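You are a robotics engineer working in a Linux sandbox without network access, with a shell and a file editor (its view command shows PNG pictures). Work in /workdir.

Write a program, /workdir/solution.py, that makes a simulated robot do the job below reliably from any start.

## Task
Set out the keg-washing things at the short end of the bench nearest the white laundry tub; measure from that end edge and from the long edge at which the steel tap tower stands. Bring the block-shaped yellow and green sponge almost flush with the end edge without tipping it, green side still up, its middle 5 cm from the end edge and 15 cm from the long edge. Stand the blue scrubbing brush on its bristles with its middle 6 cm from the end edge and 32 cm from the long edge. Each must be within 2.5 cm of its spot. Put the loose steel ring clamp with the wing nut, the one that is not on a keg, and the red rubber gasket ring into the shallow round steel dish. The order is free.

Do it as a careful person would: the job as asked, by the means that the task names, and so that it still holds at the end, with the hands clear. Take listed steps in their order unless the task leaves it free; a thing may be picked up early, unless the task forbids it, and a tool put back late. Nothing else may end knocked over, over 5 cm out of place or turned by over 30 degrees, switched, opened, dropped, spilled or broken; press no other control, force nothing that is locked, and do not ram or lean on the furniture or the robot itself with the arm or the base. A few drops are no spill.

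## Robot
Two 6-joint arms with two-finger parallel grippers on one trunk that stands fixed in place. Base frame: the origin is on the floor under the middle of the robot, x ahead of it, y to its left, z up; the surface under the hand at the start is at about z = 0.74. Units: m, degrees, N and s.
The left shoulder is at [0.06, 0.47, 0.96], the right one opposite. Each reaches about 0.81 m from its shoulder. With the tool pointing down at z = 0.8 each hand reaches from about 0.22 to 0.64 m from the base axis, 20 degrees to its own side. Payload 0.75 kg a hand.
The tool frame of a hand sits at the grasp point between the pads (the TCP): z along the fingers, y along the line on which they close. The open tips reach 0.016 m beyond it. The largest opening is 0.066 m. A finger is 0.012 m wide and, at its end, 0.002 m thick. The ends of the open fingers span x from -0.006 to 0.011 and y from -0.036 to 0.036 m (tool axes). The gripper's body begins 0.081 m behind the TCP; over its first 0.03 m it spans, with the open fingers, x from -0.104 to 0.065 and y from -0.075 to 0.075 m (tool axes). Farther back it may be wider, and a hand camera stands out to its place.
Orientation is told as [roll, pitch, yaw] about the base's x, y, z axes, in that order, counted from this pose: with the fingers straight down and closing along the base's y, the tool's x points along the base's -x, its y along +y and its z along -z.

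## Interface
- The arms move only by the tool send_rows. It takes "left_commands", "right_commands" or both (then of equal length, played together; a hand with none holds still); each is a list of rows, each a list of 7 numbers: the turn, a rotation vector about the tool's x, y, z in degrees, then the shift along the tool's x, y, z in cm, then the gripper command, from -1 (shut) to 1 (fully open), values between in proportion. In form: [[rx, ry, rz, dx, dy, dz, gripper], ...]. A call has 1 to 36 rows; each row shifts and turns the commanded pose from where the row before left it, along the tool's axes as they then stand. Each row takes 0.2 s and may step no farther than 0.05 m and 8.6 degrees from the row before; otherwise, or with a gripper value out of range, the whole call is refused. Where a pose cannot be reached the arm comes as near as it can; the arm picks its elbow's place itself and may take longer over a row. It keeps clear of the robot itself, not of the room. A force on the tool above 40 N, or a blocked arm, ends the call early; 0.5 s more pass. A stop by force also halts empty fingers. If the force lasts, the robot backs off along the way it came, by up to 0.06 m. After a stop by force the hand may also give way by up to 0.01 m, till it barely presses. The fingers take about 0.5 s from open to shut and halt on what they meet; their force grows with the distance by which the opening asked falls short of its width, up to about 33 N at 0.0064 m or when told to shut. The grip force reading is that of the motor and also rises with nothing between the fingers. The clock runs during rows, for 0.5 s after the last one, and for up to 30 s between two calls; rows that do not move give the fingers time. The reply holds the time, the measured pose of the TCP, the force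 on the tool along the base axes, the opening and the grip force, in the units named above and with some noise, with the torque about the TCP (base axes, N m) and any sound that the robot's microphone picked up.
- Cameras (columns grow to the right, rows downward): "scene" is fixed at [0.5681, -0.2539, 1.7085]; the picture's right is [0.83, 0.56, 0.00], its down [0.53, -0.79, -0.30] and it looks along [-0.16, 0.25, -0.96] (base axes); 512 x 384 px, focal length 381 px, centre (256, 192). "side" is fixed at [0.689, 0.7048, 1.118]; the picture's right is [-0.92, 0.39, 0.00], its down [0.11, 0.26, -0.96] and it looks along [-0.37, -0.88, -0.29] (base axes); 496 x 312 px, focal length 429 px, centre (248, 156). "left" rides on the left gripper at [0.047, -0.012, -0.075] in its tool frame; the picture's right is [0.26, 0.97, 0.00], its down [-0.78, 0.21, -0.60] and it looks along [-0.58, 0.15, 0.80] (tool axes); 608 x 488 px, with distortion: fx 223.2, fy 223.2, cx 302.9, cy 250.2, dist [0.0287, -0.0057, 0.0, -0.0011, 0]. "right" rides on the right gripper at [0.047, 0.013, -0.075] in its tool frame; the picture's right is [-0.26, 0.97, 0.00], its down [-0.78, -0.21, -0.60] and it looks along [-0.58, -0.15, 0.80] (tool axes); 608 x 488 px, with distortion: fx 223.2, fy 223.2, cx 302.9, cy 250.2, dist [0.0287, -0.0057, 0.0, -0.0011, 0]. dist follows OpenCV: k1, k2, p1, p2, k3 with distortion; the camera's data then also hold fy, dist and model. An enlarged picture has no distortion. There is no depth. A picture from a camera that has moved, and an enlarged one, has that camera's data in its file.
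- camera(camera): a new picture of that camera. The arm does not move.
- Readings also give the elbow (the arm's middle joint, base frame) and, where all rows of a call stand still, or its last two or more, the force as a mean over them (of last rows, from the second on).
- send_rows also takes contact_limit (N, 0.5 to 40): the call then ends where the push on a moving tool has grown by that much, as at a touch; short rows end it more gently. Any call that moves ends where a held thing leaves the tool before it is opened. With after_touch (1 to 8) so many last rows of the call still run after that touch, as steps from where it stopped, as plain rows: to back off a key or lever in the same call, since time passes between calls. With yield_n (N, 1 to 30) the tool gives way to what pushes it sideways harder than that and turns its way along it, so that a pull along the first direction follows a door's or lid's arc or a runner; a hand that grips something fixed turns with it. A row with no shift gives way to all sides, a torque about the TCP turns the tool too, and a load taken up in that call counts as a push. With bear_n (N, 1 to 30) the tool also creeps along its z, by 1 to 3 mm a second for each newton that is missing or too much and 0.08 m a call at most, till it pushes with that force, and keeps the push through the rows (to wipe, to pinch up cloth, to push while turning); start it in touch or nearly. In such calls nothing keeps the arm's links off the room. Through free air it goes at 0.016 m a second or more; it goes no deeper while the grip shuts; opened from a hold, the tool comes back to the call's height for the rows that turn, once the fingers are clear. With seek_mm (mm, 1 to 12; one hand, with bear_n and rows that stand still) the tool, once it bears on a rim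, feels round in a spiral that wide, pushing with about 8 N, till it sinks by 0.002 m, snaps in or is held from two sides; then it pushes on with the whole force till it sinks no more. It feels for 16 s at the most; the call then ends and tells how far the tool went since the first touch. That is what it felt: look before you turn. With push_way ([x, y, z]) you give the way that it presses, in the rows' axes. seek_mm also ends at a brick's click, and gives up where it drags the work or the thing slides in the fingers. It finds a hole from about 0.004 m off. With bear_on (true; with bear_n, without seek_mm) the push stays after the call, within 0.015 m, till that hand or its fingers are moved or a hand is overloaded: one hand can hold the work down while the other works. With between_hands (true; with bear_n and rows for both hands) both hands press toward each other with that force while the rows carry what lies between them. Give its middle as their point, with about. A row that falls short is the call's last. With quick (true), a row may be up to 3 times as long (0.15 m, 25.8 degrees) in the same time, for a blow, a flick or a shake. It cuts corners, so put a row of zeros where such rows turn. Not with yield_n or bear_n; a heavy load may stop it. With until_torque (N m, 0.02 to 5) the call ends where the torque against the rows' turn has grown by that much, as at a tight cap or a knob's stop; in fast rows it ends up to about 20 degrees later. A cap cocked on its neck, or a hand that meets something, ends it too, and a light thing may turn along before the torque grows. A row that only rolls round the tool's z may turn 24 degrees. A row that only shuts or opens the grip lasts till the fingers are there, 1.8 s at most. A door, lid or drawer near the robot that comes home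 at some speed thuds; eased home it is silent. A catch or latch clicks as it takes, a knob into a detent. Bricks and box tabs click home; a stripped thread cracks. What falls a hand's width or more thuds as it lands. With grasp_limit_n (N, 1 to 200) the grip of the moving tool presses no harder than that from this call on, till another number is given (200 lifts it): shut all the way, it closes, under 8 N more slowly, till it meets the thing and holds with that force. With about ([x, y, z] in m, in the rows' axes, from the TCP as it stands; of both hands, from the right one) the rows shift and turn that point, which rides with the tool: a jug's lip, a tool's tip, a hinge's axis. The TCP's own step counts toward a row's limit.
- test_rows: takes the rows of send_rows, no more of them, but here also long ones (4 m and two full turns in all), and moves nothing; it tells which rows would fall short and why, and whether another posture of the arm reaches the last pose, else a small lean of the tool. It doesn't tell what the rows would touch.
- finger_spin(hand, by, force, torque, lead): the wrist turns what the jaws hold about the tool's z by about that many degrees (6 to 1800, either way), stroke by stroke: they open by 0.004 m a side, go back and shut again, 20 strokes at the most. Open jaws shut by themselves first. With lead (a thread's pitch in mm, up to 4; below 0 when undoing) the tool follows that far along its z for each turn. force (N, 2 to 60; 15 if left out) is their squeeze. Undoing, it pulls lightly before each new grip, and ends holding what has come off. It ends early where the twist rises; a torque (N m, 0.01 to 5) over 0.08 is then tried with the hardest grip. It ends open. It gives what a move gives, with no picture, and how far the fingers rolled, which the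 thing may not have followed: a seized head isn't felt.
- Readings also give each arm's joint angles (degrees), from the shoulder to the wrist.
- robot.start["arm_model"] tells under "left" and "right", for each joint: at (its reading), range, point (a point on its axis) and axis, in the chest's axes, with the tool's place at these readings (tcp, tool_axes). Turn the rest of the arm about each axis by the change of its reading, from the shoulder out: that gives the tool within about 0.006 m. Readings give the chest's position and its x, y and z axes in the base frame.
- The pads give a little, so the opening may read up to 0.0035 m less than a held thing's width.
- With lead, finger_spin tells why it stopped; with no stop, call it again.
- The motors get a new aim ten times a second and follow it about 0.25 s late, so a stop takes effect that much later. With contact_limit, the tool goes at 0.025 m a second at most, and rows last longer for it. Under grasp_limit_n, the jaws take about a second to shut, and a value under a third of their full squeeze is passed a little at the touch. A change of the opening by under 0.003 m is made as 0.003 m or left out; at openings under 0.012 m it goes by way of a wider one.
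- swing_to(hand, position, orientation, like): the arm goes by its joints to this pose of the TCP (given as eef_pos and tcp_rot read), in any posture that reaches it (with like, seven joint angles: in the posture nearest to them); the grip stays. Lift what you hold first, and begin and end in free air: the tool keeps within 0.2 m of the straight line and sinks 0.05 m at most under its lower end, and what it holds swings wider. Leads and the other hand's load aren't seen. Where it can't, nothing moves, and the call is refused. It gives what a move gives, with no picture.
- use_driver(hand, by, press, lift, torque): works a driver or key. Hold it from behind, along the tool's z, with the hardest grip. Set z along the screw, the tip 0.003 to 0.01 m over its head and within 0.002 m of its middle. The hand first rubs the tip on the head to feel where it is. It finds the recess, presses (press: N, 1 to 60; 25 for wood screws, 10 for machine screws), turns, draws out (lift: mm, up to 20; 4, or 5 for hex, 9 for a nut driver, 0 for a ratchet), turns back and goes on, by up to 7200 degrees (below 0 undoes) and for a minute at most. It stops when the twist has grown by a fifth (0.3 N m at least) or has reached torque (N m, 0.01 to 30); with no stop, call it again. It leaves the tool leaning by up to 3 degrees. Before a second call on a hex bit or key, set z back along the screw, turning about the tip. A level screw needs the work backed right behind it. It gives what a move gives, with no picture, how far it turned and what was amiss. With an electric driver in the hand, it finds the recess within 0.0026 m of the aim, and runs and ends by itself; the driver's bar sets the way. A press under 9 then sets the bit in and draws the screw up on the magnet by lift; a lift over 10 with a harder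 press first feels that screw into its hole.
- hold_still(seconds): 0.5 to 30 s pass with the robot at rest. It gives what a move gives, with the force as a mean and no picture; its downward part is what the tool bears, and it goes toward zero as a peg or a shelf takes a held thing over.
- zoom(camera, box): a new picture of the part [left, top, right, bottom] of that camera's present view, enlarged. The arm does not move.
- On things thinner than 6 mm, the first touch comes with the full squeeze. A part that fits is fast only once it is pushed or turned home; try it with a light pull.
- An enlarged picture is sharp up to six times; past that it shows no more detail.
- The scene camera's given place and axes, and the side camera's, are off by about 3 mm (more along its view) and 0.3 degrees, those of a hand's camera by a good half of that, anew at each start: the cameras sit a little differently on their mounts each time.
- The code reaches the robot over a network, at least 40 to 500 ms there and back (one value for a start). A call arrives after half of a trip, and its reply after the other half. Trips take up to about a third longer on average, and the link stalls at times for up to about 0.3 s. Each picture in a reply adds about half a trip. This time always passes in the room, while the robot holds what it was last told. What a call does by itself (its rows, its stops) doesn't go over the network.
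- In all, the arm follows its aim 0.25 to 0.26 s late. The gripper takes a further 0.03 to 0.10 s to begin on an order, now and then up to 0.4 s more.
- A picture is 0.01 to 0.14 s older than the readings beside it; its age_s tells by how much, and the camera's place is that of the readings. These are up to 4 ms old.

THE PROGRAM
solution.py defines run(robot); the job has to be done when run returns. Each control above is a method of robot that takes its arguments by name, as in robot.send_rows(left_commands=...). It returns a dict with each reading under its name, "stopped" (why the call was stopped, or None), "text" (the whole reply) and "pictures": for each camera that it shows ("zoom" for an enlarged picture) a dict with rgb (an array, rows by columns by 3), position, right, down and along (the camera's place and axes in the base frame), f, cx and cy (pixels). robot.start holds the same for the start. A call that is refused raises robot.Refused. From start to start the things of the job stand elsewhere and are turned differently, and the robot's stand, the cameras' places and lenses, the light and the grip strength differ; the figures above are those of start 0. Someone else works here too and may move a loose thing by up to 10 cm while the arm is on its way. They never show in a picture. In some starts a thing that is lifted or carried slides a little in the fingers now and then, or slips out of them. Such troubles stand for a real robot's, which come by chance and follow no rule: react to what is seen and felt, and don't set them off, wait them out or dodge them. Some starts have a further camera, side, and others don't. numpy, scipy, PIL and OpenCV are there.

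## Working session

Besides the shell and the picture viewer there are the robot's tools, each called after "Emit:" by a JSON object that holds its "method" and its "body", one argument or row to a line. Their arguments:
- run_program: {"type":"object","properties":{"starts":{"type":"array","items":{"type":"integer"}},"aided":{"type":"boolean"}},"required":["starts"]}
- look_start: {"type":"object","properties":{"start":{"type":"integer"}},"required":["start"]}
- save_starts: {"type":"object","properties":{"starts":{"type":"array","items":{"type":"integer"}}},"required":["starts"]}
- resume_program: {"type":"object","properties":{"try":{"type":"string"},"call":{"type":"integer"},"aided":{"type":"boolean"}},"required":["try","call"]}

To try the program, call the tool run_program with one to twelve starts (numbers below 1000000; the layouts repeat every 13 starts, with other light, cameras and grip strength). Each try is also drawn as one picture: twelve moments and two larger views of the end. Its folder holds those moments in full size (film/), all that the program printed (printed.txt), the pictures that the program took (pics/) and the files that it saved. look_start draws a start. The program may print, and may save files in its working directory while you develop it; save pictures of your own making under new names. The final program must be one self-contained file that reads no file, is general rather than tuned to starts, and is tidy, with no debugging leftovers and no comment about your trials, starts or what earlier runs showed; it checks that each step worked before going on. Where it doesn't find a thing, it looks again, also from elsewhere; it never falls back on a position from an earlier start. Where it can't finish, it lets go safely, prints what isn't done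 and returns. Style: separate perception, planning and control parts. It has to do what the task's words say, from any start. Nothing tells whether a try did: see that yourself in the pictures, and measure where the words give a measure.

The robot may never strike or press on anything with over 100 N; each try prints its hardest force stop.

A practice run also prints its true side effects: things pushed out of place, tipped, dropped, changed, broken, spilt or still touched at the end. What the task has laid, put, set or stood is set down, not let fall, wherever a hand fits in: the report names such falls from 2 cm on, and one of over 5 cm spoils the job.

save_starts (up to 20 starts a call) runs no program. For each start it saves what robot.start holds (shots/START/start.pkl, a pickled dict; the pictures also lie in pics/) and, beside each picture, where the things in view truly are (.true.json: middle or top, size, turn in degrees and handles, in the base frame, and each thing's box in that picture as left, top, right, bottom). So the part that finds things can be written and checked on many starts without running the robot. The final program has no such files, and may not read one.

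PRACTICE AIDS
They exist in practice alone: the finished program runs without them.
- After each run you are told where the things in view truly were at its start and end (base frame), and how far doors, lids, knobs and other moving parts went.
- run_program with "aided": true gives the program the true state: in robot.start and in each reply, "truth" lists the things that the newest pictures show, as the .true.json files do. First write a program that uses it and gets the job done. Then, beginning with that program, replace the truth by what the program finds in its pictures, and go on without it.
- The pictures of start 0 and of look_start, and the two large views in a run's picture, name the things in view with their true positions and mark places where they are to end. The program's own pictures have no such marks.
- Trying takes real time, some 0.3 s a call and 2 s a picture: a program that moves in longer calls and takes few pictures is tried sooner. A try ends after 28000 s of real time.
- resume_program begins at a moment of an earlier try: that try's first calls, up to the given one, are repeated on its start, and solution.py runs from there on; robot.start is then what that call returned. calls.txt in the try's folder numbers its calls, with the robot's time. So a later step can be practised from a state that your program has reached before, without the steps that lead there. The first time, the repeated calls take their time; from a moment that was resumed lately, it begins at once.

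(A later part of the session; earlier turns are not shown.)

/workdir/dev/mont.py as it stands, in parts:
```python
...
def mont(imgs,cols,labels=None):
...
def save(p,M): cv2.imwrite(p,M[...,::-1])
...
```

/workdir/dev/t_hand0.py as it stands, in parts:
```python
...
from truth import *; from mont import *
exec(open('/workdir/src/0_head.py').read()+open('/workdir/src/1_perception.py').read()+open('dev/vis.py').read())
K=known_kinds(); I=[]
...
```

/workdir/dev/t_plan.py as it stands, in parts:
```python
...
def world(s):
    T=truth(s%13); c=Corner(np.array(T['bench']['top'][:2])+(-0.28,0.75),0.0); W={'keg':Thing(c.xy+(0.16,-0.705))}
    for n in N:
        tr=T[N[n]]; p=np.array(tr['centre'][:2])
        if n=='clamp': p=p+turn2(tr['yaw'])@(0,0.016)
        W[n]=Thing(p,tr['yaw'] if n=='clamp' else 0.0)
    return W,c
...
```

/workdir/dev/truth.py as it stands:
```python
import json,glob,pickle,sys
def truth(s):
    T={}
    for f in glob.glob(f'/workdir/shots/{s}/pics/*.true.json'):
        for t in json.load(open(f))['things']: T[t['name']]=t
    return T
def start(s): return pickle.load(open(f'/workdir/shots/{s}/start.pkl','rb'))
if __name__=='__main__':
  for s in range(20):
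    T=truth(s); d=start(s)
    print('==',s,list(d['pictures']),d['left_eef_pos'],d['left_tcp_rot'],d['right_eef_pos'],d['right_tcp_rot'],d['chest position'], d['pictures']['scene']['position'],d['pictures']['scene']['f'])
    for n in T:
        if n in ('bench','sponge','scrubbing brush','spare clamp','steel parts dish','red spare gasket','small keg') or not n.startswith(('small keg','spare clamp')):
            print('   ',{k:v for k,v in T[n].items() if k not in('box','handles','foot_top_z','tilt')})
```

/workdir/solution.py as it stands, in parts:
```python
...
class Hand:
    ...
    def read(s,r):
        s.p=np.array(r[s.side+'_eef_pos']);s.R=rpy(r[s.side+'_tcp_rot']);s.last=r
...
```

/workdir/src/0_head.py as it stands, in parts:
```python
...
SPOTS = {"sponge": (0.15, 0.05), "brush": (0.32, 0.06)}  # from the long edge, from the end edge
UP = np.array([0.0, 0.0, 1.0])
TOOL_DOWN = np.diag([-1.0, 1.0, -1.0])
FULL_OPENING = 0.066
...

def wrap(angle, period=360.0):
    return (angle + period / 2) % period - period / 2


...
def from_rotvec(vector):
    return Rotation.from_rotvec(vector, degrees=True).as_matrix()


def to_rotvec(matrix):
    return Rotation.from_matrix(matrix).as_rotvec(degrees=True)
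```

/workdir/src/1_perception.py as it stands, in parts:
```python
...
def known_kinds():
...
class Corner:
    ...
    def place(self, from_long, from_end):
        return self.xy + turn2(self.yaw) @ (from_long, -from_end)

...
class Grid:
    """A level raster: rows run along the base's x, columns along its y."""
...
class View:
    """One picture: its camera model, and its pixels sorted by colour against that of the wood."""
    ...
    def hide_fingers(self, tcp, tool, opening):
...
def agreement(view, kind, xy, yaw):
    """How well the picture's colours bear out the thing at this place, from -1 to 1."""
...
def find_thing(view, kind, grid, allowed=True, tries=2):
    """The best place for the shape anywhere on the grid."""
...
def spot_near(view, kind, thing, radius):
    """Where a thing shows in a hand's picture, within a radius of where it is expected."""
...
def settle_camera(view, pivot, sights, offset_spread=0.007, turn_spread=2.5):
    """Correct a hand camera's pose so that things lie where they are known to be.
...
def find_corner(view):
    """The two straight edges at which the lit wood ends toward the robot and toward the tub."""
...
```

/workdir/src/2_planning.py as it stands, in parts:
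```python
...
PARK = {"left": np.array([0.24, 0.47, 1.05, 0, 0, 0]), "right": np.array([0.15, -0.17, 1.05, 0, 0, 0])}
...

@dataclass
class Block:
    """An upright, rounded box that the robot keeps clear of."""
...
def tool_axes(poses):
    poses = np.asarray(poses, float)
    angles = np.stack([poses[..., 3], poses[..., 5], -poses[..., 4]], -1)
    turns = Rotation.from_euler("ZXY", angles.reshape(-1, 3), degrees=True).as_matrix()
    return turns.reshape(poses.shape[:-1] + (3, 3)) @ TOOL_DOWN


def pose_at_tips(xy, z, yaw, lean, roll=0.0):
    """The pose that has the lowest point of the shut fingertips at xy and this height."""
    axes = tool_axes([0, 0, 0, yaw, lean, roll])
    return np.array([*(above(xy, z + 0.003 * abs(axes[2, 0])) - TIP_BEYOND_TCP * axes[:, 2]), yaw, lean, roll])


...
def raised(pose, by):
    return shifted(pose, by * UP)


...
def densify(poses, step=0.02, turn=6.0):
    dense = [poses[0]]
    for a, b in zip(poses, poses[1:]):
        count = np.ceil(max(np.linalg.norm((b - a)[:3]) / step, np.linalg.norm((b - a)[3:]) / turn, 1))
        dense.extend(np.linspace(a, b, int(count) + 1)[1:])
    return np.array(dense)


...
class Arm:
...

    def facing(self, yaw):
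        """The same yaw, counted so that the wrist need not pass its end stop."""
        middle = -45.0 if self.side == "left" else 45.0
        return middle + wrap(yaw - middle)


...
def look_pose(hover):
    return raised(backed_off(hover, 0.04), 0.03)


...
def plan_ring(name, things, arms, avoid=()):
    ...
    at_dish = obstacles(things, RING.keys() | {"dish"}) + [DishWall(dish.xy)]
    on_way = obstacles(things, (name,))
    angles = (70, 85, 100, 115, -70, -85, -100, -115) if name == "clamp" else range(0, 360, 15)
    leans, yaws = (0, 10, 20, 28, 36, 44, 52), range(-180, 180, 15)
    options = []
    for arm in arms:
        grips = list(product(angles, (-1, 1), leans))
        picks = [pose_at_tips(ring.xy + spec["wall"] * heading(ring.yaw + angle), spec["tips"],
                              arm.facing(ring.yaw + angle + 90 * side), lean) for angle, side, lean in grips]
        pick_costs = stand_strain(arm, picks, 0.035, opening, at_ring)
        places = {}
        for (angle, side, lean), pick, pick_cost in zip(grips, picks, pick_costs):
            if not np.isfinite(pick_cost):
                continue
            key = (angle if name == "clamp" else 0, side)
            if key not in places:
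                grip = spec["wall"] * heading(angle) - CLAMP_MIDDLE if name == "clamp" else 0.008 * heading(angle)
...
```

View /workdir/start0/pics/000_scene.png

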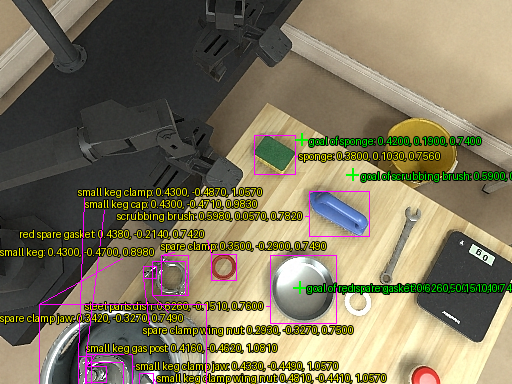

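```bash
cd /workdir; cat > dev/t_list.py <<'EOF'
from t_plan import *
for s in range(13):
    W,c=world(s); T=truth(s)
    print(s,'corner',c.xy.round(3),' '.join(f"{n}={W[n].xy.round(3)}" for n in ('sponge','brush','clamp','gasket','dish')),'clampyaw',round(W['clamp'].yaw),'goalS',c.place(*SPOTS['sponge']).round(3))
print([ (n,T[n].get('centre',T[n].get('top')),T[n].get('size')) for n in T])
import json
print(json.dumps(start(0)['arm_model']['left']))
EOF
cd dev; python t_list.py; cat ../runs/004_start12/printed.txt | head -60; ls ../runs/004_start12 ../runs/005_start9; cat ../solution.py | tail -50
```

```text
0 corner [0.27  0.235] sponge=[0.38  0.103] brush=[0.598 0.057] clamp=[ 0.345 -0.305] gasket=[ 0.438 -0.214] dish=[ 0.626 -0.151] clampyaw 163 goalS [0.42  0.185]
1 corner [0.27  0.285] sponge=[0.397 0.13 ] brush=[0.59  0.116] clamp=[ 0.317 -0.13 ] gasket=[ 0.426 -0.132] dish=[ 0.596 -0.095] clampyaw 172 goalS [0.42  0.235]
2 corner [0.27  0.285] sponge=[0.42  0.146] brush=[0.573 0.105] clamp=[ 0.354 -0.16 ] gasket=[ 0.334 -0.011] dish=[ 0.585 -0.073] clampyaw -164 goalS [0.42  0.235]
3 corner [0.27  0.235] sponge=[0.327 0.14 ] brush=[0.541 0.093] clamp=[ 0.341 -0.173] gasket=[ 0.326 -0.097] dish=[ 0.521 -0.248] clampyaw -134 goalS [0.42  0.185]
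4 corner [0.27  0.285] sponge=[0.362 0.158] brush=[0.59  0.073] clamp=[ 0.354 -0.241] gasket=[ 0.36  -0.052] dish=[ 0.614 -0.17 ] clampyaw 8 goalS [0.42  0.235]
5 corner [0.27  0.285] sponge=[0.467 0.125] brush=[0.642 0.112] clamp=[ 0.384 -0.109] gasket=[0.301 0.043] dish=[ 0.6   -0.067] clampyaw 166 goalS [0.42  0.235]
6 corner [0.27  0.285] sponge=[0.383 0.184] brush=[0.627 0.124] clamp=[ 0.329 -0.202] gasket=[ 0.366 -0.051] dish=[ 0.572 -0.203] clampyaw 79 goalS [0.42  0.235]
7 corner [0.27  0.285] sponge=[0.444 0.02 ] brush=[0.51  0.115] clamp=[ 0.388 -0.236] gasket=[ 0.406 -0.111] dish=[ 0.595 -0.072] clampyaw 144 goalS [0.42  0.235]
8 corner [0.27  0.385] sponge=[0.341 0.281] brush=[0.618 0.172] clamp=[ 0.331 -0.162] gasket=[0.398 0.009] dish=[0.556 0.034] clampyaw 168 goalS [0.42  0.335]
9 corner [0.32  0.235] sponge=[0.435 0.009] brush=[0.58  0.034] clamp=[ 0.469 -0.179] gasket=[ 0.363 -0.161] dish=[ 0.645 -0.237] clampyaw 58 goalS [0.47  0.185]
10 corner [0.27  0.335] sponge=[0.304 0.195] brush=[0.58  0.167] clamp=[ 0.329 -0.204] gasket=[0.348 0.041] dish=[ 0.599 -0.059] clampyaw -174 goalS [0.42  0.285]
11 corner [0.27  0.285] sponge=[0.344 0.13 ] brush=[0.572 0.055] clamp=[ 0.442 -0.13 ] gasket=[ 0.313 -0.117] dish=[ 0.583 -0.123] clampyaw -111 goalS [0.42  0.235]
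12 corner [0.27  0.285] sponge=[0.345 0.092] brush=[0.602 0.058] clamp=[ 0.406 -0.199] gasket=[ 0.445 -0.046] dish=[ 0.625 -0.148] clampyaw -158 goalS [0.42  0.235]
[('sponge', [0.345, 0.092, 0.756], None), ('bench', [0.55, -0.465, 0.74], [1.46, 0.52]), ('scrubbing brush', [0.602, 0.058, 0.782], [0.163, 0.063, 0.084]), ('spare clamp', [0.4, -0.184, 0.749], [0.108, 0.045, 0.017]), ('steel parts dish', [0.625, -0.148, 0.76], [0.152, 0.152, 0.04]), ('red spare gasket', [0.445, -0.046, 0.742], [0.063, 0.06, 0.005]), ('spare clamp swing bolt', [0.368, -0.221, 0.75], None), ('spare clamp jaw', [0.417, -0.218, 0.749], None), ('spare clamp wing nut', [0.38, -0.249, 0.75], None), ('small keg clamp jaw', [0.433, -0.399, 1.057], None), ('small keg clamp wing nut', [0.481, -0.391, 1.057], None), ('small keg gas post', [0.416, -0.412, 1.081], None), ('small keg cap', [0.43, -0.421, 0.983], [0.066, 0.064, 0.403]), ('small keg clamp', [0.43, -0.437, 1.057], [0.108, 0.045, 0.017]), ('small keg', [0.43, -0.42, 0.898], [0.235, 0.235, 0.316])]
{"at": [60.38, 17.19, 0.0, 62.68, 0.08, 100.84, 60.29], "range": [[-175.0, 175.0], [-104.0, 70.0], [0.0, 0.0], [2.0, 178.0], [-175.0, 175.0], [-105.0, 126.0], [-175.0, 175.0]], "point": [[0.06, 0.47, -0.0481], [0.06, 0.47, 0.0], [0.06, 0.47, 0.0], [0.1319, 0.3435, 0.269], [0.2292, 0.1723, 0.3042], [0.2779, 0.0867, 0.3218], [0.2771, 0.0878, 0.2171]], "axis": [[0.0, 0.0, -1.0], [0.8694, 0.4942, 0.0], [0.0, 0.0, 0.0], [0.8694, 0.4942, 0.0], [-0.4865, 0.8558, -0.176], [0.8695, 0.494, -0.0013], [0.0072, -0.01, 0.9999]], "slides": [false, false, false, false, false, false, false], "tcp": [0.2765, 0.0887, 0.1221], "tool_axes": [[-1.0, 0.0011, 0.0064], [0.0011, 1.0, 0.0099], [-0.0064, 0.01, -0.9999]]}
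l park     t=2.9 cmd=[0.25 0.45 1.05] err=[3.  0.1 0.1] rot=[-0.5  0.1  0. ] F=[10.9, -2.3, 4.7] w=0.066 
r park     t=5.2 cmd=[ 0.17 -0.17  1.05] err=[ 1.7  2.3 -3.3] rot=[-0.1 -0.3 -0. ] F=[7.1, 13.5, 4.1] w=0.066 
['stopped', 'text', 'taken', 'truth', 'pictures']
l above    t=10.4 cmd=[0.345 0.092 0.95 ] err=[-1.   4.2  2.3] rot=[ 0.  -0.  -0.1] F=[-10.6, 17.0, -5.4] w=0.066 
l above    t=12.2 cmd=[0.345 0.092 0.86 ] err=[ 2.4 -1.3  7.7] rot=[-0.5 -0.4 -0.1] F=[2.0, -3.7, 6.1] w=0.066 
l hover    t=13.9 cmd=[0.345 0.092 0.82 ] err=[ 2.2 -1.2  7.3] rot=[-0.4 -0.4 -0.1] F=[1.7, -2.7, 6.7] w=0.066 
l nudge    t=15.3 cmd=[0.345 0.093 0.82 ] err=[ 2.  -1.8  6.3] rot=[-0.3 -0.3 -0.1] F=[2.1, -4.0, 5.1] w=0.066 
l nudge    t=16.4 cmd=[0.345 0.094 0.82 ] err=[ 0.9 -1.4  4.5] rot=[-0.2 -0.1 -0.1] F=[5.1, -5.8, 4.4] w=0.066 
l nudge    t=17.6 cmd=[0.345 0.095 0.82 ] err=[ 1.2 -2.   4.2] rot=[-0.1 -0.1 -0. ] F=[1.7, -2.8, 4.1] w=0.066 
l nudge    t=18.7 cmd=[0.345 0.097 0.82 ] err=[ 1.1 -1.   1.5] rot=[0.1 0.  0.1] F=[5.1, -6.7, 3.0] w=0.066 
l nudge    t=19.9 cmd=[0.345 0.095 0.82 ] err=[1.1 1.1 1.3] rot=[0.1 0.1 0.1] F=[-1.7, 2.6, 1.6] w=0.066 
l nudge    t=21.0 cmd=[0.345 0.094 0.82 ] err=[0.9 1.8 1.3] rot=[ 0.1  0.  -0. ] F=[-6.5, 9.0, 2.4] w=0.066 
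l nudge    t=22.1 cmd=[0.345 0.093 0.82 ] err=[1.  2.4 1.9] rot=[0. 0. 0.] F=[-10.2, 14.2, 1.5] w=0.066 
l nudge    t=23.2 cmd=[0.345 0.092 0.82 ] err=[1.1 3.1 2. ] rot=[0. 0. 0.] F=[-10.2, 13.0, 1.5] w=0.066 
l nudge    t=24.4 cmd=[0.345 0.09  0.82 ] err=[0.5 1.9 2.3] rot=[ 0.  -0.  -0.1] F=[-10.4, 14.8, 0.6] w=0.066 
l nudge    t=25.5 cmd=[0.345 0.088 0.82 ] err=[1.2 2.2 2.4] rot=[-0.  -0.1 -0.1] F=[-10.6, 14.2, 1.4] w=0.066 
l up       t=27.8 cmd=[0.345 0.092 0.92 ] err=[ -2.6   3.1 -16.5] rot=[ 1.8  1.3 -0. ] F=[-1.9, 1.3, -9.7] w=0.066 
l above    t=30.5 cmd=[0.602 0.058 0.92 ] err=[-3.5  0.4  0.8] rot=[0.2 0.5 0.1] F=[-23.2, 17.7, -1.6] w=0.066 
l hover    t=32.2 cmd=[0.602 0.058 0.87 ] err=[ 0.4 -1.5  8.6] rot=[-0.3 -0.3 -0.1] F=[5.2, -4.7, 5.4] w=0.066 
l above    t=33.9 cmd=[0.602 0.058 0.92 ] err=[ -2.8   1.8 -23.1] rot=[1.3 1.7 0.1] F=[-8.1, 5.7, -7.8] w=0.066 
l park     t=38.6 cmd=[0.25 0.45 1.05] err=[ 0.6 -0.3 -1.1] rot=[-1.  -0.5  0.1] F=[10.3, -1.3, 4.8] w=0.066 
r via      t=40.5 cmd=[ 0.3  -0.12  1.  ] err=[-3.  -3.   2.1] rot=[ 0.1 -0.3  0. ] F=[-11.2, -12.5, -4.5] w=0.066 
r above    t=43.1 cmd=[ 0.445 -0.046  0.9  ] err=[-3.6 -1.5  2.9] rot=[ 0.   0.1 -0.2] F=[-13.2, -14.2, 0.3] w=0.066 
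r hover    t=45.2 cmd=[ 0.445 -0.046  0.79 ] err=[2.1 4.6 9.1] rot=[ 0.6 -0.6 -0.1] F=[2.8, 3.8, 4.4] w=0.066 
r down     t=46.7 cmd=[ 0.445 -0.046  0.77 ] err=[2.4 4.6 9. ] rot=[ 0.6 -0.6  0. ] F=[1.6, 3.5, 5.6] w=0.066 
r narrow   t=48.6 cmd=[ 0.445 -0.046  0.77 ] err=[2.5 3.8 8.1] rot=[ 0.5 -0.5  0.1] F=[-0.4, -1.0, 5.3] w=0.0169 
r down     t=49.8 cmd=[ 0.445 -0.046  0.765] err=[2.3 3.4 8.5] rot=[ 0.4 -0.5  0.1] F=[1.2, 0.4, 4.8] w=0.0169 
r down     t=50.9 cmd=[ 0.445 -0.046  0.761] err=[2.  3.1 7.2] rot=[ 0.3 -0.4  0.1] F=[0.5, 0.5, 4.8] w=0.0169 
r down     t=52.1 cmd=[ 0.445 -0.046  0.757] err=[1.8 2.9 8.1] rot=[ 0.3 -0.4  0.1] F=[-1.0, -0.3, 5.3] w=0.0169 
r down     t=53.2 cmd=[ 0.445 -0.046  0.753] err=[1.6 2.4 7.8] rot=[ 0.3 -0.3  0.1] F=[-1.4, -1.1, 5.9] w=0.0169 
r down     t=54.3 cmd=[ 0.445 -0.046  0.749] err=[ 1.8  3.  10.2] rot=[ 0.4 -0.5  0.1] F=[-4.9, -6.1, 9.3] w=0.0169 
r down     t=55.5 cmd=[ 0.445 -0.046  0.745] err=[ 2.5  3.7 14.2] rot=[ 0.6 -0.6  0.1] F=[-7.2, -6.9, 10.3] w=0.0169 
r down     t=56.6 cmd=[ 0.445 -0.046  0.741] err=[ 3.1  4.7 17.8] rot=[ 0.8 -0.9  0. ] F=[-10.0, -13.2, 16.0] w=0.0168 
r down     t=57.7 cmd=[ 0.445 -0.046  0.737] err=[ 3.2  4.9 21.7] rot=[ 0.9 -0.9  0.1] F=[-15.5, -16.8, 22.4] w=0.0166 
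r up       t=59.4 cmd=[ 0.445 -0.046  0.78 ] err=[ -1.5  -2.1 -14.7] rot=[-1.1  0.9 -0.1] F=[11.2, 13.5, -9.4] w=0.0169 
r contact  t=61.1 cmd=[ 0.445 -0.046  0.735] err=[ 1.1  1.7 32.1] rot=[ 0.1 -0.   0. ] F=[2.1, 4.7, -2.1] w=0.0169 stopped in row 1 (right hand): the force on the tool changed by as much as was asked; the commanded pose now lies on the row's line, as far along as the tool got
clock: 61.1
left_eef_pos: [0.249, 0.4504, 1.048]
left_tcp_rot: [-0.9, -0.4, 0.2]
left_ft_force: [0.1, -0.6, 2.9]
left_wrist_torque: [0.07, 0.34, 0.02]
left_width: 0.066
left_grip_force: 0.0
left_joint angles: [5.0, -32.6, 0.0, 122.0, 0.9, 90.2, 5.2]
left_elbow: [-0.0509, 0.4799, 1.245]
right_eef_pos: [0.4461, -0.0443, 0.7671]
right_tcp_rot: [0.1, -25.1, 40.0]
right_ft_force: [2.1, 4.7, -2.1]
right_wrist_torque: [0.23, -0.24, 0.08]
right_width: 0.0169
right_grip_force: 0.0
right_joint angles: [49.1, 44.7, 0.0, 82.9, -8.2, 27.8, 15.5]
right_elbow: [0.2258, -0.2781, 1.1308]
right joints allow a turn about the tool's z of: [160.0, -190.0]
chest position: [0.0001, 0.0001, 0.9599]
chest axes: [[1.0, 0.0, 0.0], [0.0, 1.0, 0.0], [0.0, 0.0, 1.0]]
stopped in row 1 (right hand): the force on the tool changed by as much as was asked; the commanded pose now lies on the row's line, as far along as the tool got
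r still    t=62.2 cmd=[ 0.445 -0.046  0.735] err=[ 0.9  1.4 31.9] rot=[ 0.1 -0.   0. ] F=[6.0, 7.6, -1.5] w=0.0169 
r up       t=63.9 cmd=[ 0.445 -0.046  0.83 ] err=[-3.3 -3.9 12.7] rot=[-1.5  1.4 -0.1] F=[-1.8, -1.9, -8.6] w=0.0169 
r dish     t=65.8 cmd=[ 0.575 -0.118  0.85 ] err=[-2.3  0.9 35.6] rot=[0.2 0.2 0.2] F=[-20.8, -10.7, -1.1] w=0.0169 
../runs/004_start12:
calls.txt
film
film.png
log.pkl
pics
printed.txt
solution.py

../runs/005_start9:
calls.txt
film
film.png
log.pkl
pics
printed.txt
solution.py
class Hand:
    def __init__(s,robot,side):
        s.robot=robot;s.side=side;s.grip=1.0;s.read(robot.start);s.cp=s.p.copy();s.cR=s.R.copy()
    def read(s,r):
        s.p=np.array(r[s.side+'_eef_pos']);s.R=rpy(r[s.side+'_tcp_rot']);s.last=r
    def rows(s,p,R,step=0.03,turn=6,hold=1):
        rv=Rot.from_matrix(s.cR.T@R).as_rotvec(degrees=True);d=np.array(p)-s.cp
        n=max(1,int(np.ceil(max(np.linalg.norm(d)/step,np.linalg.norm(rv)/turn))))
        out=[]
        for k in range(n):
            out.append([*(rv/n),*(100*s.cR.T@d/n),s.grip]);s.cR=s.cR@Rot.from_rotvec(rv/n,degrees=True).as_matrix()
        s.cp=np.array(p,float)
        return [[float(v) for v in r] for r in out]+[[0,0,0,0,0,0,s.grip]]*hold
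    def go(s,p,R,tag='',step=0.03,turn=6,hold=1,**kw):
        rows=s.rows(p,R,step,turn,hold)
        for i in range(0,len(rows),36):
            r=s.robot.send_rows(**{s.side+'_commands':rows[i:i+36]},**kw); s.read(r)
        e=Rot.from_matrix(s.R@s.cR.T).as_rotvec(degrees=True)
        print(f"{s.side[0]} {tag:8s} t={r['clock']:.1f} cmd={s.cp.round(4)} err={(1000*(s.p-s.cp)).round(1)} rot={e.round(1)} F={r[s.side+'_ft_force']} w={r[s.side+'_width']} {r['stopped'] or ''}")
        LOG.append((tag,s.side,s.cp.copy(),s.cR.copy(),r))
        return r
    def pic(s,tag=''):
        r=s.robot.camera(camera=s.side); LOG.append(('pic '+tag,s.side,s.cp.copy(),s.cR.copy(),r)); return r
def proj(p,P):
    d=np.array(P)-p['position']; z=d@p['along']
    return np.stack([p['f']*(d@p['right'])/z+p['cx'],p['f']*(d@p['down'])/z+p['cy']],-1)
def zoom_at(robot,P,half,tag=''):
    p=robot.start['pictures']['scene']; u,v=proj(p,P); h=half*p['f']/np.linalg.norm(np.array(P)-p['position'])
    w=h*4/3; u=np.clip(u,w,512-w); v=np.clip(v,h,384-h)
    r=robot.zoom(camera='scene',box=[float(u-w),float(v-h),float(u+w),float(v+h)]); LOG.append(('zoom '+tag,'scene',None,None,r)); return r
def zoom_cam(robot,cam,P,half,tag=''):
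    p=robot.start['pictures'][cam]; u,v=proj(p,P); h=half*p['f']/np.linalg.norm(np.array(P)-p['position'])
    H,W=p['rgb'].shape[:2]
    w=h*W/H; u=np.clip(u,w,W-w); v=np.clip(v,h,H-h)
    r=robot.zoom(camera=cam,box=[float(u-w),float(v-h),float(u+w),float(v+h)]); LOG.append(('zoom '+tag,cam,None,None,r)); return r
def run(robot):
    T={t['name']:t for t in robot.start['truth']}
    LOG.append(('start',None,None,None,robot.start))
    L=Hand(robot,'left');R=Hand(robot,'right')
    try:
        zoom_cam(robot,'side',L.p+[0.02,0,0.08],0.13,'hand')
        zoom_cam(robot,'side',R.p+[0.02,0,0.08],0.13,'hand')
        L.go([0.25,0.45,1.05],tool(0,0),'park')
        R.go([0.17,-0.17,1.05],tool(0,0),'park')
        for n,h in (('scrubbing brush',0.07),('steel parts dish',0.06),('spare clamp',0.05),('sponge',0.05)):
            zoom_cam(robot,'side',T[n]['centre'],h,n)
        for n,h in (('scrubbing brush',0.1),('steel parts dish',0.09),('spare clamp',0.085),('sponge',0.07)):
            zoom_cam(robot,'scene',T[n]['centre'],h,n)
    finally:
        pickle.dump(LOG,open('log.pkl','wb'))
```

```bash
cd /workdir; cat > src/3_control.py <<'EOF'
# --------------------------------------------------------------------------------------------------
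# Control
# --------------------------------------------------------------------------------------------------

class Setback(Exception):
    """A step did not go as planned."""


class Hand:
    """One arm under feedback.

    Poses are true ones. The readings miss them by a turn and an offset, which the hand's camera
    measures, and the soft joints stay behind the aim that they are sent, so the aim has to lead.
    """

    RISING_LEAD = 0.016
    SINKING_LEAD = 0.008

    def __init__(self, robot, side):
        self.robot, self.side = robot, side
        self.turn, self.offset = np.eye(3), np.zeros(3)
        self.opening = FULL_OPENING
        self._read(robot.start)
        self._adopt_reading()

    def _read(self, reply):
        self.read_at = np.array(reply[f"{self.side}_eef_pos"], float)
        angles = reply[f"{self.side}_tcp_rot"]
        self.read_axes = Rotation.from_euler("xyz", angles, degrees=True).as_matrix() @ TOOL_DOWN
        self.width = float(reply[f"{self.side}_width"])
        self.joints = list(reply[f"{self.side}_joint angles"])

    def _adopt_reading(self):
        self.aim, self.aim_axes, self.way = self.read_at.copy(), self.read_axes.copy(), np.zeros(3)
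        yaw, roll, pitch = Rotation.from_matrix(self.axes @ TOOL_DOWN).as_euler("ZXY", degrees=True)
        self.pose = np.array([*self.position, facing(self.side, yaw), -pitch, roll])

    @property
    def position(self):
        return self.read_at + self.offset

    @property
    def axes(self):
        return self.turn @ self.read_axes

    @property
    def lead(self):
        return self.aim - self.read_at

    def _row(self, turn=(0, 0, 0), shift=(0, 0, 0)):
        return [float(v) for v in (*turn, *(100 * np.array(shift)), 2 * self.opening / FULL_OPENING - 1)]

    def _rows_to(self, pose, lead, step):
        aim, axes = pose[:3] - self.offset + lead, self.turn.T @ tool_axes(pose)
        turn, shift = to_rotvec(self.aim_axes.T @ axes), aim - self.aim
        count = int(np.ceil(max(np.linalg.norm(shift) / step, np.linalg.norm(turn) / 6, 1)))
        rows = []
        for _ in range(count):
            rows.append(self._row(turn / count, self.aim_axes.T @ shift / count))
            self.aim_axes = self.aim_axes @ from_rotvec(turn / count)
        self.aim, self.pose = aim, np.array(pose)
        return rows

    def _send(self, rows):
        for first in range(0, len(rows), 36):
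            reply = self.robot.send_rows(**{f"{self.side}_commands": rows[first:first + 36]})
            self._read(reply)
            if reply["stopped"]:
                self._adopt_reading()
                raise Setback(f"the {self.side} arm was stopped: {reply['stopped'].splitlines()[0]}")

    def _usual_lead(self, way):
        return UP * way[2] * (self.RISING_LEAD if way[2] > 0 else self.SINKING_LEAD)

    def travel(self, poses):
        """Go through free air in one sweep."""
        rows = []
        for pose in densify([self.pose, *poses], 1.0, 25.0)[1:]:
            self.way = unit((pose - self.pose)[:3])
            rows += self._rows_to(pose, self._usual_lead(self.way), 0.03)
        self._send(rows + [self._row()])

    def step(self, pose):
        """A short, slow move that keeps the lead found so far as long as the way stays the same."""
        way = unit((pose - self.pose)[:3])
        lead = self.lead if way @ self.way > 0.7 or not way.any() else self._usual_lead(way)
        self.way = way if way.any() else self.way
        self._send(self._rows_to(pose, np.clip(lead, -0.035, 0.035), 0.012) + [self._row()])

    def follow(self, poses, check=None):
        """Keep closely to a way, piece by piece."""
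        for goal in poses:
            for pose in densify([self.pose, goal], 0.035, 25.0)[1:]:
                self.step(pose)
                if check:
                    check()
            if self.position[2] < goal[2] - 0.004:
                self.step(goal)

    def touch_down(self, pose, early, late):
        """Sink through a pose until something bears the hand; tell how far above the pose that is."""
        self.follow([raised(pose, early + 0.012)])
        self.way = -UP
        self.step(raised(pose, early + 0.004))
        goal = raised(pose, self.position[2] - pose[2])
        free_lead = self.lead
        while self.position[2] > pose[2] - late:
            goal = raised(goal, -0.004)
            aside = (self.lead + free_lead) / 2
            self._send(self._rows_to(goal, np.array([*aside[:2], free_lead[2]]), 0.012) + [self._row()])
            if self.position[2] - goal[2] > 0.0045:
                self.pose = raised(pose, self.position[2] - pose[2])
                return self.position[2] - pose[2]
        raise Setback(f"the {self.side} hand met nothing where it should have touched")

    def set_opening(self, opening):
        self.opening = opening
        self._send([self._row()] * 3)

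    def view(self):
        view = View(self.robot.camera(camera=self.side)["pictures"][self.side])
        view.shift(self.read_at, self.turn, self.offset)
        view.hide_fingers(self.position, self.axes, self.width)
        return view

    def sight(self, name, kind, thing, radius):
        """Look at a thing whose place is known, and learn from it where the hand truly is."""
        view = self.view()
        score, shown = spot_near(view, kind, thing, radius)
        turn, offset = settle_camera(view, self.position, [(kind, thing, shown)])
        match = agreement(view, kind, thing.xy, thing.yaw)
        trace("sight", name, view, score, shown - thing.xy, to_rotvec(turn), offset, match, thing)
        if match < 0.5:
            raise Setback(f"the {name} is not where it was")
        self.turn, self.offset = turn @ self.turn, self.offset + offset
EOF
python - <<'EOF'
import re
p='/workdir/src/0_head.py'; s=open(p).read()
s=s.replace('''def wrap(''','''def unit(vector):
    length = np.linalg.norm(vector)
    return vector / length if length > 1e-6 else np.zeros_like(vector)


def wrap(''')
open(p,'w').write(s)
p='/workdir/src/2_planning.py'; s=open(p).read()
a=s.index('    def facing(self, yaw):'); b=s.index('@dataclass\nclass Move')
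s=s[:a].rstrip()+'\n\n\n'+s[b:]
s=s.replace('def pose_at_tips(','''def facing(side, yaw):
    """The same yaw, counted so that the wrist need not pass its end stop."""
    middle = -45.0 if side == "left" else 45.0
    return middle + wrap(yaw - middle)


def pose_at_tips(''')
s=s.replace('arm.facing(','facing(arm.side, ')
open(p,'w').write(s)
EOF
cat > dev/devtail.py <<'EOF'


# ---- development only ----
import pickle as _pickle, time as _time
_LOG = []
_HANDS = {}
_VERBOSE = False
np.set_printoptions(precision=3, suppress=True, linewidth=200)


def trace(tag, *args):
    if tag == "sight":
        name, view, score, d, turn, offset, match, thing = args
        print(f"  sight {name} score={score:.2f} d={(1000*d).round()} turn={turn.round(1)} off={(1000*offset).round(1)} match={match:.2f}")
        _LOG.append(("sight", name, view.origin, view.axes, thing.xy, thing.yaw))
    else:
        print(" ", tag, *args)


class _Spy:
    def __init__(self, robot):
        self._robot = robot
        self.start = robot.start
        self.Refused = robot.Refused
        self.count = 0
        _LOG.append(("start", robot.start))

    def __getattr__(self, name):
        method = getattr(self._robot, name)

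        def call(**kw):
            reply = method(**kw)
            self.count += 1
            side = "left" if "left_commands" in kw else "right" if "right_commands" in kw else kw.get("hand") or kw.get("camera")
            h = _HANDS.get(side)
            state = h and dict(aim=h.aim.copy(), aim_axes=h.aim_axes.copy(), pose=h.pose.copy(), turn=h.turn.copy(), offset=h.offset.copy(), opening=h.opening)
            _LOG.append((name, self.count, side, kw, reply, state))
            return reply
        return call


_hand_init = Hand.__init__


def _spy_init(self, robot, side):
    _hand_init(self, robot, side)
    _HANDS[side] = self


Hand.__init__ = _spy_init
_run = run


def run(robot):
    try:
        _run(_Spy(robot))
    finally:
        _pickle.dump(_LOG, open("log.pkl", "wb"))
EOF
cat > dev/build.py <<'EOF'
import sys,re
mode=sys.argv[1]
parts=['0_head','1_perception','2_planning','3_control']
src=[open(f'/workdir/src/{p}.py').read().strip('\n') for p in parts]
if mode=='exp': src.append(open(sys.argv[2]).read().strip('\n'))
else: src.append(open('/workdir/src/4_job.py').read().strip('\n'))
text='\n\n\n'.join(src)+'\n'
if mode=='final':
    text=''.join(l for l in text.splitlines(True) if not l.lstrip().startswith('trace('))
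else: text+=open('/workdir/dev/devtail.py').read()
open('/workdir/solution.py','w').write(text)
compile(text,'solution.py','exec'); print(len(text.splitlines()),'lines')
EOF
cat > dev/showlog.py <<'EOF'
import sys,pickle,numpy as np
from scipy.spatial.transform import Rotation as Rot
np.set_printoptions(precision=3,suppress=True,linewidth=200)
L=pickle.load(open(sys.argv[1]+'/log.pkl','rb'))
a,b=(int(sys.argv[2]),int(sys.argv[3])) if len(sys.argv)>3 else (0,10**6)
for e in L:
    if e[0] in('start','sight'): continue
    name,n,side,kw,r,st=e
    if not a<=n<=b: continue
    if name in('camera','zoom'): print(n,name,side); continue
    if st is None: print(n,name,kw); continue
    p=np.array(r[side+'_eef_pos'])
    rows=len(kw.get(side+'_commands',[]))
    print(f"{n} {side[0]} t{r['clock']:.0f} r{rows} want={st['pose'][:3]}{st['pose'][3:].round().astype(int)} err={(1000*(p+st['offset']-st['pose'][:3])).round().astype(int)} lead={(1000*(st['aim']-p)).round().astype(int)} F={np.round(r[side+'_ft_force']).astype(int)} w={1000*r[side+'_width']:.1f} g={r[side+'_grip_force']:.0f}",(r['stopped'] or '')[:150].split('\n')[0])
EOF
cat > dev/exp_drag.py <<'EOF'
def run(robot):
    kinds = known_kinds()
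    L, R = Hand(robot, "left"), Hand(robot, "right")
    L.travel([PARK["left"]]); R.travel([PARK["right"]])
    def survey():
        r = robot.camera(camera="scene")
        view = View(r["pictures"]["scene"])
        t = find_thing(view, kinds["sponge"], Grid((0.2, -0.55), (0.85, 0.5), 0.002))
        print("sponge", t.xy, round(t.yaw, 1), [(x["centre"], x.get("yaw"), x.get("tilt")) for x in r.get("truth", []) if x["name"] == "sponge"])
        return view, t
    view, sp = survey()
    corner = find_corner(view)
    goal = corner.place(*SPOTS["sponge"])
    print("goal", goal)
    begin = pose_at_tips(sp.xy, 0.032, -90, 0)
    end = pose_at_tips(goal, 0.032, -90, 0)
    hover = raised(begin, 0.035)
    L.opening = 0.05
    L.travel([look_pose(hover)])
    L.sight("sponge", kinds["sponge"], sp, 0.04)
    L.follow([hover])
    L.sight("sponge", kinds["sponge"], sp, 0.02)
    h = L.touch_down(begin, 0.006, 0.015)
    print("touch", h)
    L.view()
    lead = L.lead * UP
    for pose in densify([raised(begin, h), raised(end, h)], 0.03)[1:]:
        L._send(L._rows_to(pose, lead, 0.008) + [L._row()])
    L.view()
    L.follow([raised(end, 0.04)])
    L.travel([look_pose(raised(end, 0.04)), PARK["left"]])
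    survey()
EOF
python dev/build.py exp dev/exp_drag.py
```

```text
1013 lines
```

Emit:
{"method": "run_program", "body": {
  "starts": [0],
  "aided": true
}}

```text
start 0: the program ran to its end; ended at 37 s after 23 calls; force stops 0; side effects: sponge tipped; picture: runs/007_start0/film.png
truly, at the start (base frame, m): sponge middle [0.38, 0.103, 0.756]; bench top [0.55, -0.515, 0.74], turned 90.0 degrees; scrubbing brush middle [0.598, 0.057, 0.782], turned -180.0 degrees; spare clamp middle [0.35, -0.29, 0.749], turned 163.0 degrees; steel parts dish middle [0.626, -0.151, 0.76], turned -105.0 degrees; red spare gasket middle [0.438, -0.214, 0.742], turned 58.0 degrees; small keg clamp jaw middle [0.433, -0.449, 1.057], turned to -0.2 degrees (shut 0.0, open 115.0); spare clamp swing bolt middle [0.302, -0.298, 0.75], turned to 0.1 degrees (shut 0.0, open 95.0); small keg gas post middle [0.416, -0.462, 1.081], turned to 0.0 degrees (shut 0.0, open 180.0); small keg clamp wing nut middle [0.481, -0.441, 1.057], turned to 4.7 degrees (shut 0.0, open 2520.0); spare clamp jaw middle [0.342, -0.327, 0.749], turned to -0.1 degrees (shut 0.0, open 115.0); spare clamp wing nut middle [0.293, -0.327, 0.75], turned to 46.0 degrees (shut 0.0, open 2520.0); small keg cap middle [0.43, -0.471, 0.983], turned 90.0 degrees; small keg clamp middle [0.43, -0.487, 1.057], turned -8.0 degrees; small keg middle [0.43, -0.47, 0.898], turned 90.0 degrees; small keg beer post middle [0.455, -0.498, 1.194], turned to 0.0 degrees (shut 0.0, open 180.0)
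truly, at the end (base frame, m): sponge middle [0.384, 0.148, 0.773]; bench top [0.55, -0.515, 0.74], turned 90.0 degrees; scrubbing brush middle [0.598, 0.057, 0.782], turned -180.0 degrees; spare clamp middle [0.35, -0.29, 0.749], turned 163.0 degrees; steel parts dish middle [0.626, -0.151, 0.76], turned -105.0 degrees; red spare gasket middle [0.438, -0.214, 0.742], turned 58.0 degrees; spare clamp swing bolt middle [0.302, -0.298, 0.75], turned to 0.1 degrees (shut 0.0, open 95.0); spare clamp wing nut middle [0.293, -0.327, 0.75], turned to 46.0 degrees (shut 0.0, open 2520.0); spare clamp jaw middle [0.342, -0.327, 0.749], turned to -0.1 degrees (shut 0.0, open 115.0); small keg clamp jaw middle [0.433, -0.449, 1.057], turned to -0.2 degrees (shut 0.0, open 115.0); small keg gas post middle [0.416, -0.462, 1.081], turned to 0.0 degrees (shut 0.0, open 180.0); small keg cap middle [0.43, -0.471, 0.983], turned 90.0 degrees; small keg clamp middle [0.43, -0.487, 1.057], turned -8.0 degrees; small keg clamp wing nut middle [0.481, -0.441, 1.057], turned to 4.7 degrees (shut 0.0, open 2520.0); small keg middle [0.43, -0.47, 0.898], turned 90.0 degrees
truly, parts that move: small keg clamp jaw turns from 0 (shut) to 115 (open) degrees: -0.2 at the start, -0.2 to -0.2 on the way, -0.2 at the end; spare clamp swing bolt turns from 0 (shut) to 95 (open) degrees: 0.1 at the start, 0.1 to 0.1 on the way, 0.1 at the end; small keg gas post turns from 0 (shut) to 180 (open) degrees: 0 at the start, 0 to 0 on the way, 0 at the end; small keg clamp wing nut turns from 0 (shut) to 2520 (open) degrees: 4.7 at the start, 4.7 to 4.7 on the way, 4.7 at the end; spare clamp jaw turns from 0 (shut) to 115 (open) degrees: -0.1 at the start, -0.1 to -0.1 on the way, -0.1 at the end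; spare clamp wing nut turns from 0 (shut) to 2520 (open) degrees: 46 at the start, 46 to 46 on the way, 46 at the end; small keg beer post turns from 0 (shut) to 180 (open) degrees: 0 at the start, 0 to 0 on the way, 0 at the end
sponge [0.386 0.106] -0.6 [([0.38, 0.103, 0.756], None, None)]
goal [0.426 0.186]
  sight sponge score=0.88 d=[ 2. 10.] turn=[-1.8  0.4  0.6] off=[ 0.5 -3.3 10.8] match=1.00
  sight sponge score=0.72 d=[ 0. -2.] turn=[-1.   0.2  0.5] off=[ 1.1  3.2 -1.8] match=1.00
touch 0.004532209973679979
sponge [ 0.486 -0.536] 30.0 [([0.384, 0.148, 0.773], None, None)]
```

```bash
cd /workdir; python dev/showlog.py runs/007_start0; ls runs/007_start0/pics; cat dev/mont.py
```

```text
1 l t4 r14 want=[0.24 0.47 1.05][0 0 0] err=[ 1  1 -2] lead=[-1 -1  2] F=[ 9 -2  5] w=66.1 g=0 
2 r t7 r7 want=[ 0.15 -0.17  1.05][0 0 0] err=[ 0  2 -3] lead=[ 0 -2  3] F=[ 6 14  8] w=66.1 g=0 
3 camera scene
4 l t12 r17 want=[0.386 0.106 0.893][-90   0   0] err=[1 1 0] lead=[-1 -1 -3] F=[-11  13  -2] w=50.1 g=0 
5 camera left
6 l t14 r5 want=[0.386 0.106 0.87 ][-90   0   0] err=[ 2 -3 -1] lead=[-2  3 -7] F=[ 2 -2  4] w=50.1 g=0 
7 l t15 r3 want=[0.386 0.106 0.846][-90   0   0] err=[0 0 1] lead=[-1  3 -8] F=[ 4 -1  5] w=50.1 g=0 
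8 l t17 r4 want=[0.386 0.106 0.823][-90   0   0] err=[ 0  0 -1] lead=[-1  4 -6] F=[ 2 -3  5] w=50.1 g=0 
9 camera left
10 l t18 r3 want=[0.386 0.106 0.806][-90   0   0] err=[-2  5 -3] lead=[ 1 -1 -3] F=[-9 11  4] w=50.1 g=0 
11 l t20 r2 want=[0.386 0.106 0.798][-90   0   0] err=[ 1 -1  1] lead=[ 0 -1 -3] F=[-9 14  2] w=50.1 g=0 
12 l t21 r2 want=[0.386 0.106 0.795][-90   0   0] err=[ 0 -2  2] lead=[-1  1 -5] F=[-5  6  5] w=50.1 g=0 
13 l t22 r2 want=[0.386 0.106 0.791][-90   0   0] err=[ 2 -3  4] lead=[-2  4 -7] F=[ 2 -1  6] w=50.1 g=0 
14 l t23 r2 want=[0.386 0.106 0.787][-90   0   0] err=[ 1 -3  6] lead=[-3  4 -9] F=[ 3 -4  8] w=50.1 g=0 
15 camera left
16 l t25 r5 want=[0.399 0.132 0.793][-90   0   0] err=[ -4 -12  -5] lead=[ 4 12 -5] F=[  6 -16   4] w=49.8 g=0 
17 l t27 r5 want=[0.412 0.159 0.793][-90   0   0] err=[-2 -5 -8] lead=[ 2  5 -1] F=[ 5 -8  4] w=50.4 g=1 
18 l t29 r5 want=[0.426 0.186 0.793][-90   0   0] err=[ -5  -2 -18] lead=[5 2 8] F=[ 11 -10  -5] w=50.1 g=0 
19 camera left
20 l t31 r5 want=[0.426 0.186 0.81 ][-90   0   0] err=[-5  1  2] lead=[ 5 -1 14] F=[ 1 -1 -8] w=50.1 g=0 
21 l t32 r3 want=[0.426 0.186 0.828][-90   0   0] err=[-1  0  0] lead=[ 7 -1 15] F=[-1  0 -9] w=50.1 g=0 
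22 l t37 r20 want=[0.24 0.47 1.05][0 0 0] err=[ 1 -1  4] lead=[-1  1  2] F=[ 8 -1  2] w=50.1 g=0 
23 camera scene
000_left.json
000_left.png
000_right.json
000_right.png
000_scene.json
000_scene.png
000_side.json
000_side.png
004_scene.json
004_scene.png
006_left.json
006_left.png
011_left.json
011_left.png
018_left.json
018_left.png
023_left.json
023_left.png
029_scene.json
029_scene.png
import sys,pickle,numpy as np,cv2
def mont(imgs,cols,labels=None):
    h=max(i.shape[0] for i in imgs); w=max(i.shape[1] for i in imgs)
    rows=(len(imgs)+cols-1)//cols
    M=np.zeros((rows*h,cols*w,3),np.uint8)
    for k,i in enumerate(imgs):
        i=np.ascontiguousarray(i).copy()
        if labels: cv2.putText(i,str(labels[k]),(5,20),cv2.FONT_HERSHEY_SIMPLEX,0.6,(255,255,0),2)
        M[(k//cols)*h:(k//cols)*h+i.shape[0],(k%cols)*w:(k%cols)*w+i.shape[1]]=i
    return M
def save(p,M): cv2.imwrite(p,M[...,::-1])
if __name__=='__main__':
    cam=sys.argv[1]; ss=[int(s) for s in sys.argv[3:]]
    imgs=[];L=[]
    for s in ss:
        d=pickle.load(open(f'/workdir/shots/{s}/start.pkl','rb'))
        if cam in d['pictures']: imgs.append(d['pictures'][cam]['rgb']);L.append(s)
    save(sys.argv[2],mont(imgs,3,L))
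```

View /workdir/runs/007_start0/film.png

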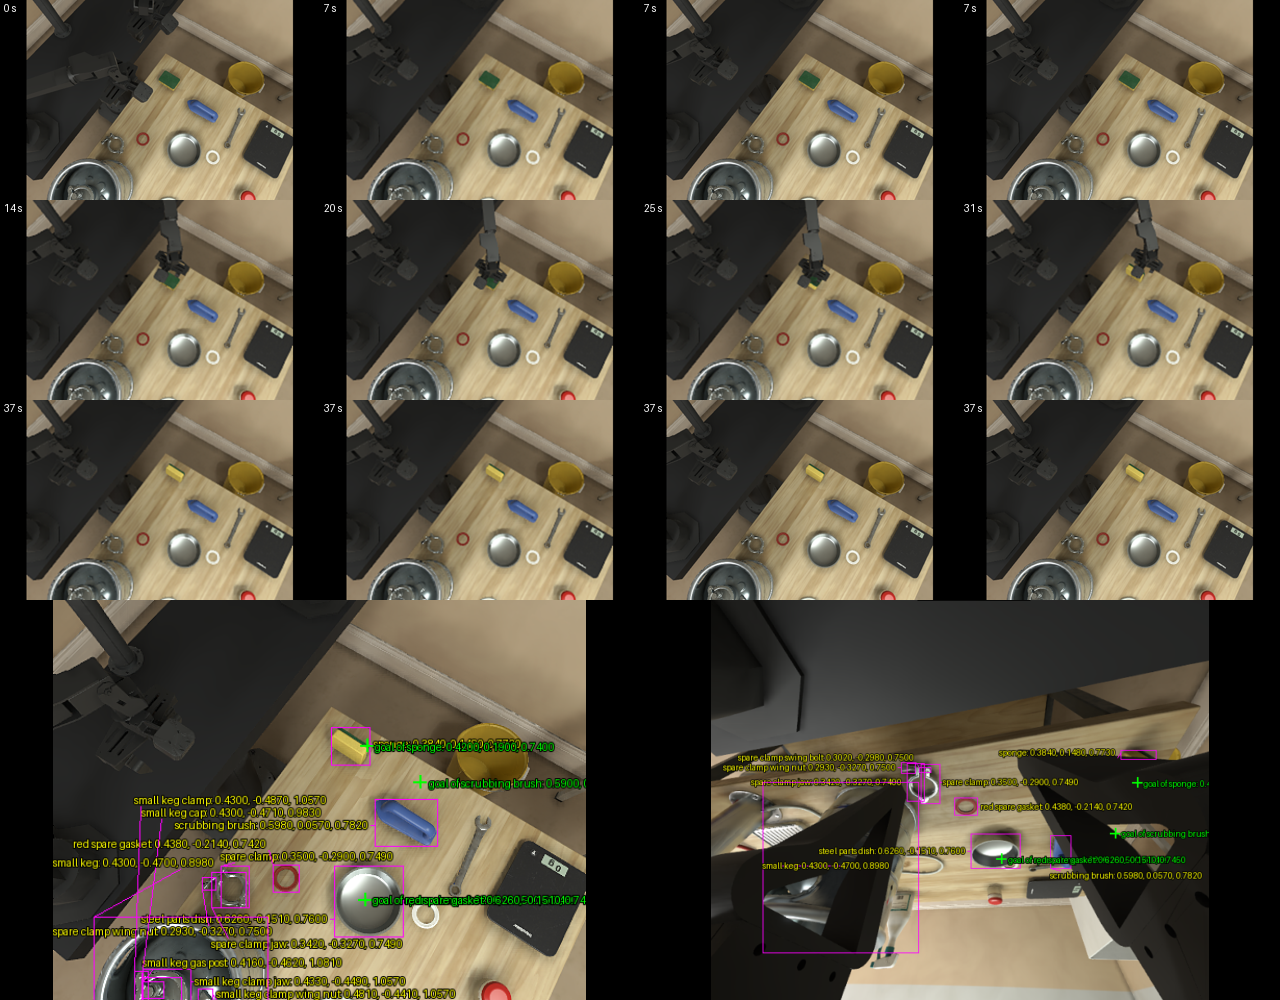

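```bash
cd /workdir; python - <<'EOF'
import sys; sys.path.insert(0,'dev')
from mont import *
ims=[cv2.imread(f'runs/007_start0/pics/{n}_left.png')[...,::-1] for n in ('006','011','018','023')]
save('/tmp/a.png',mont(ims,2))
EOF
```

```text
(no output)
```

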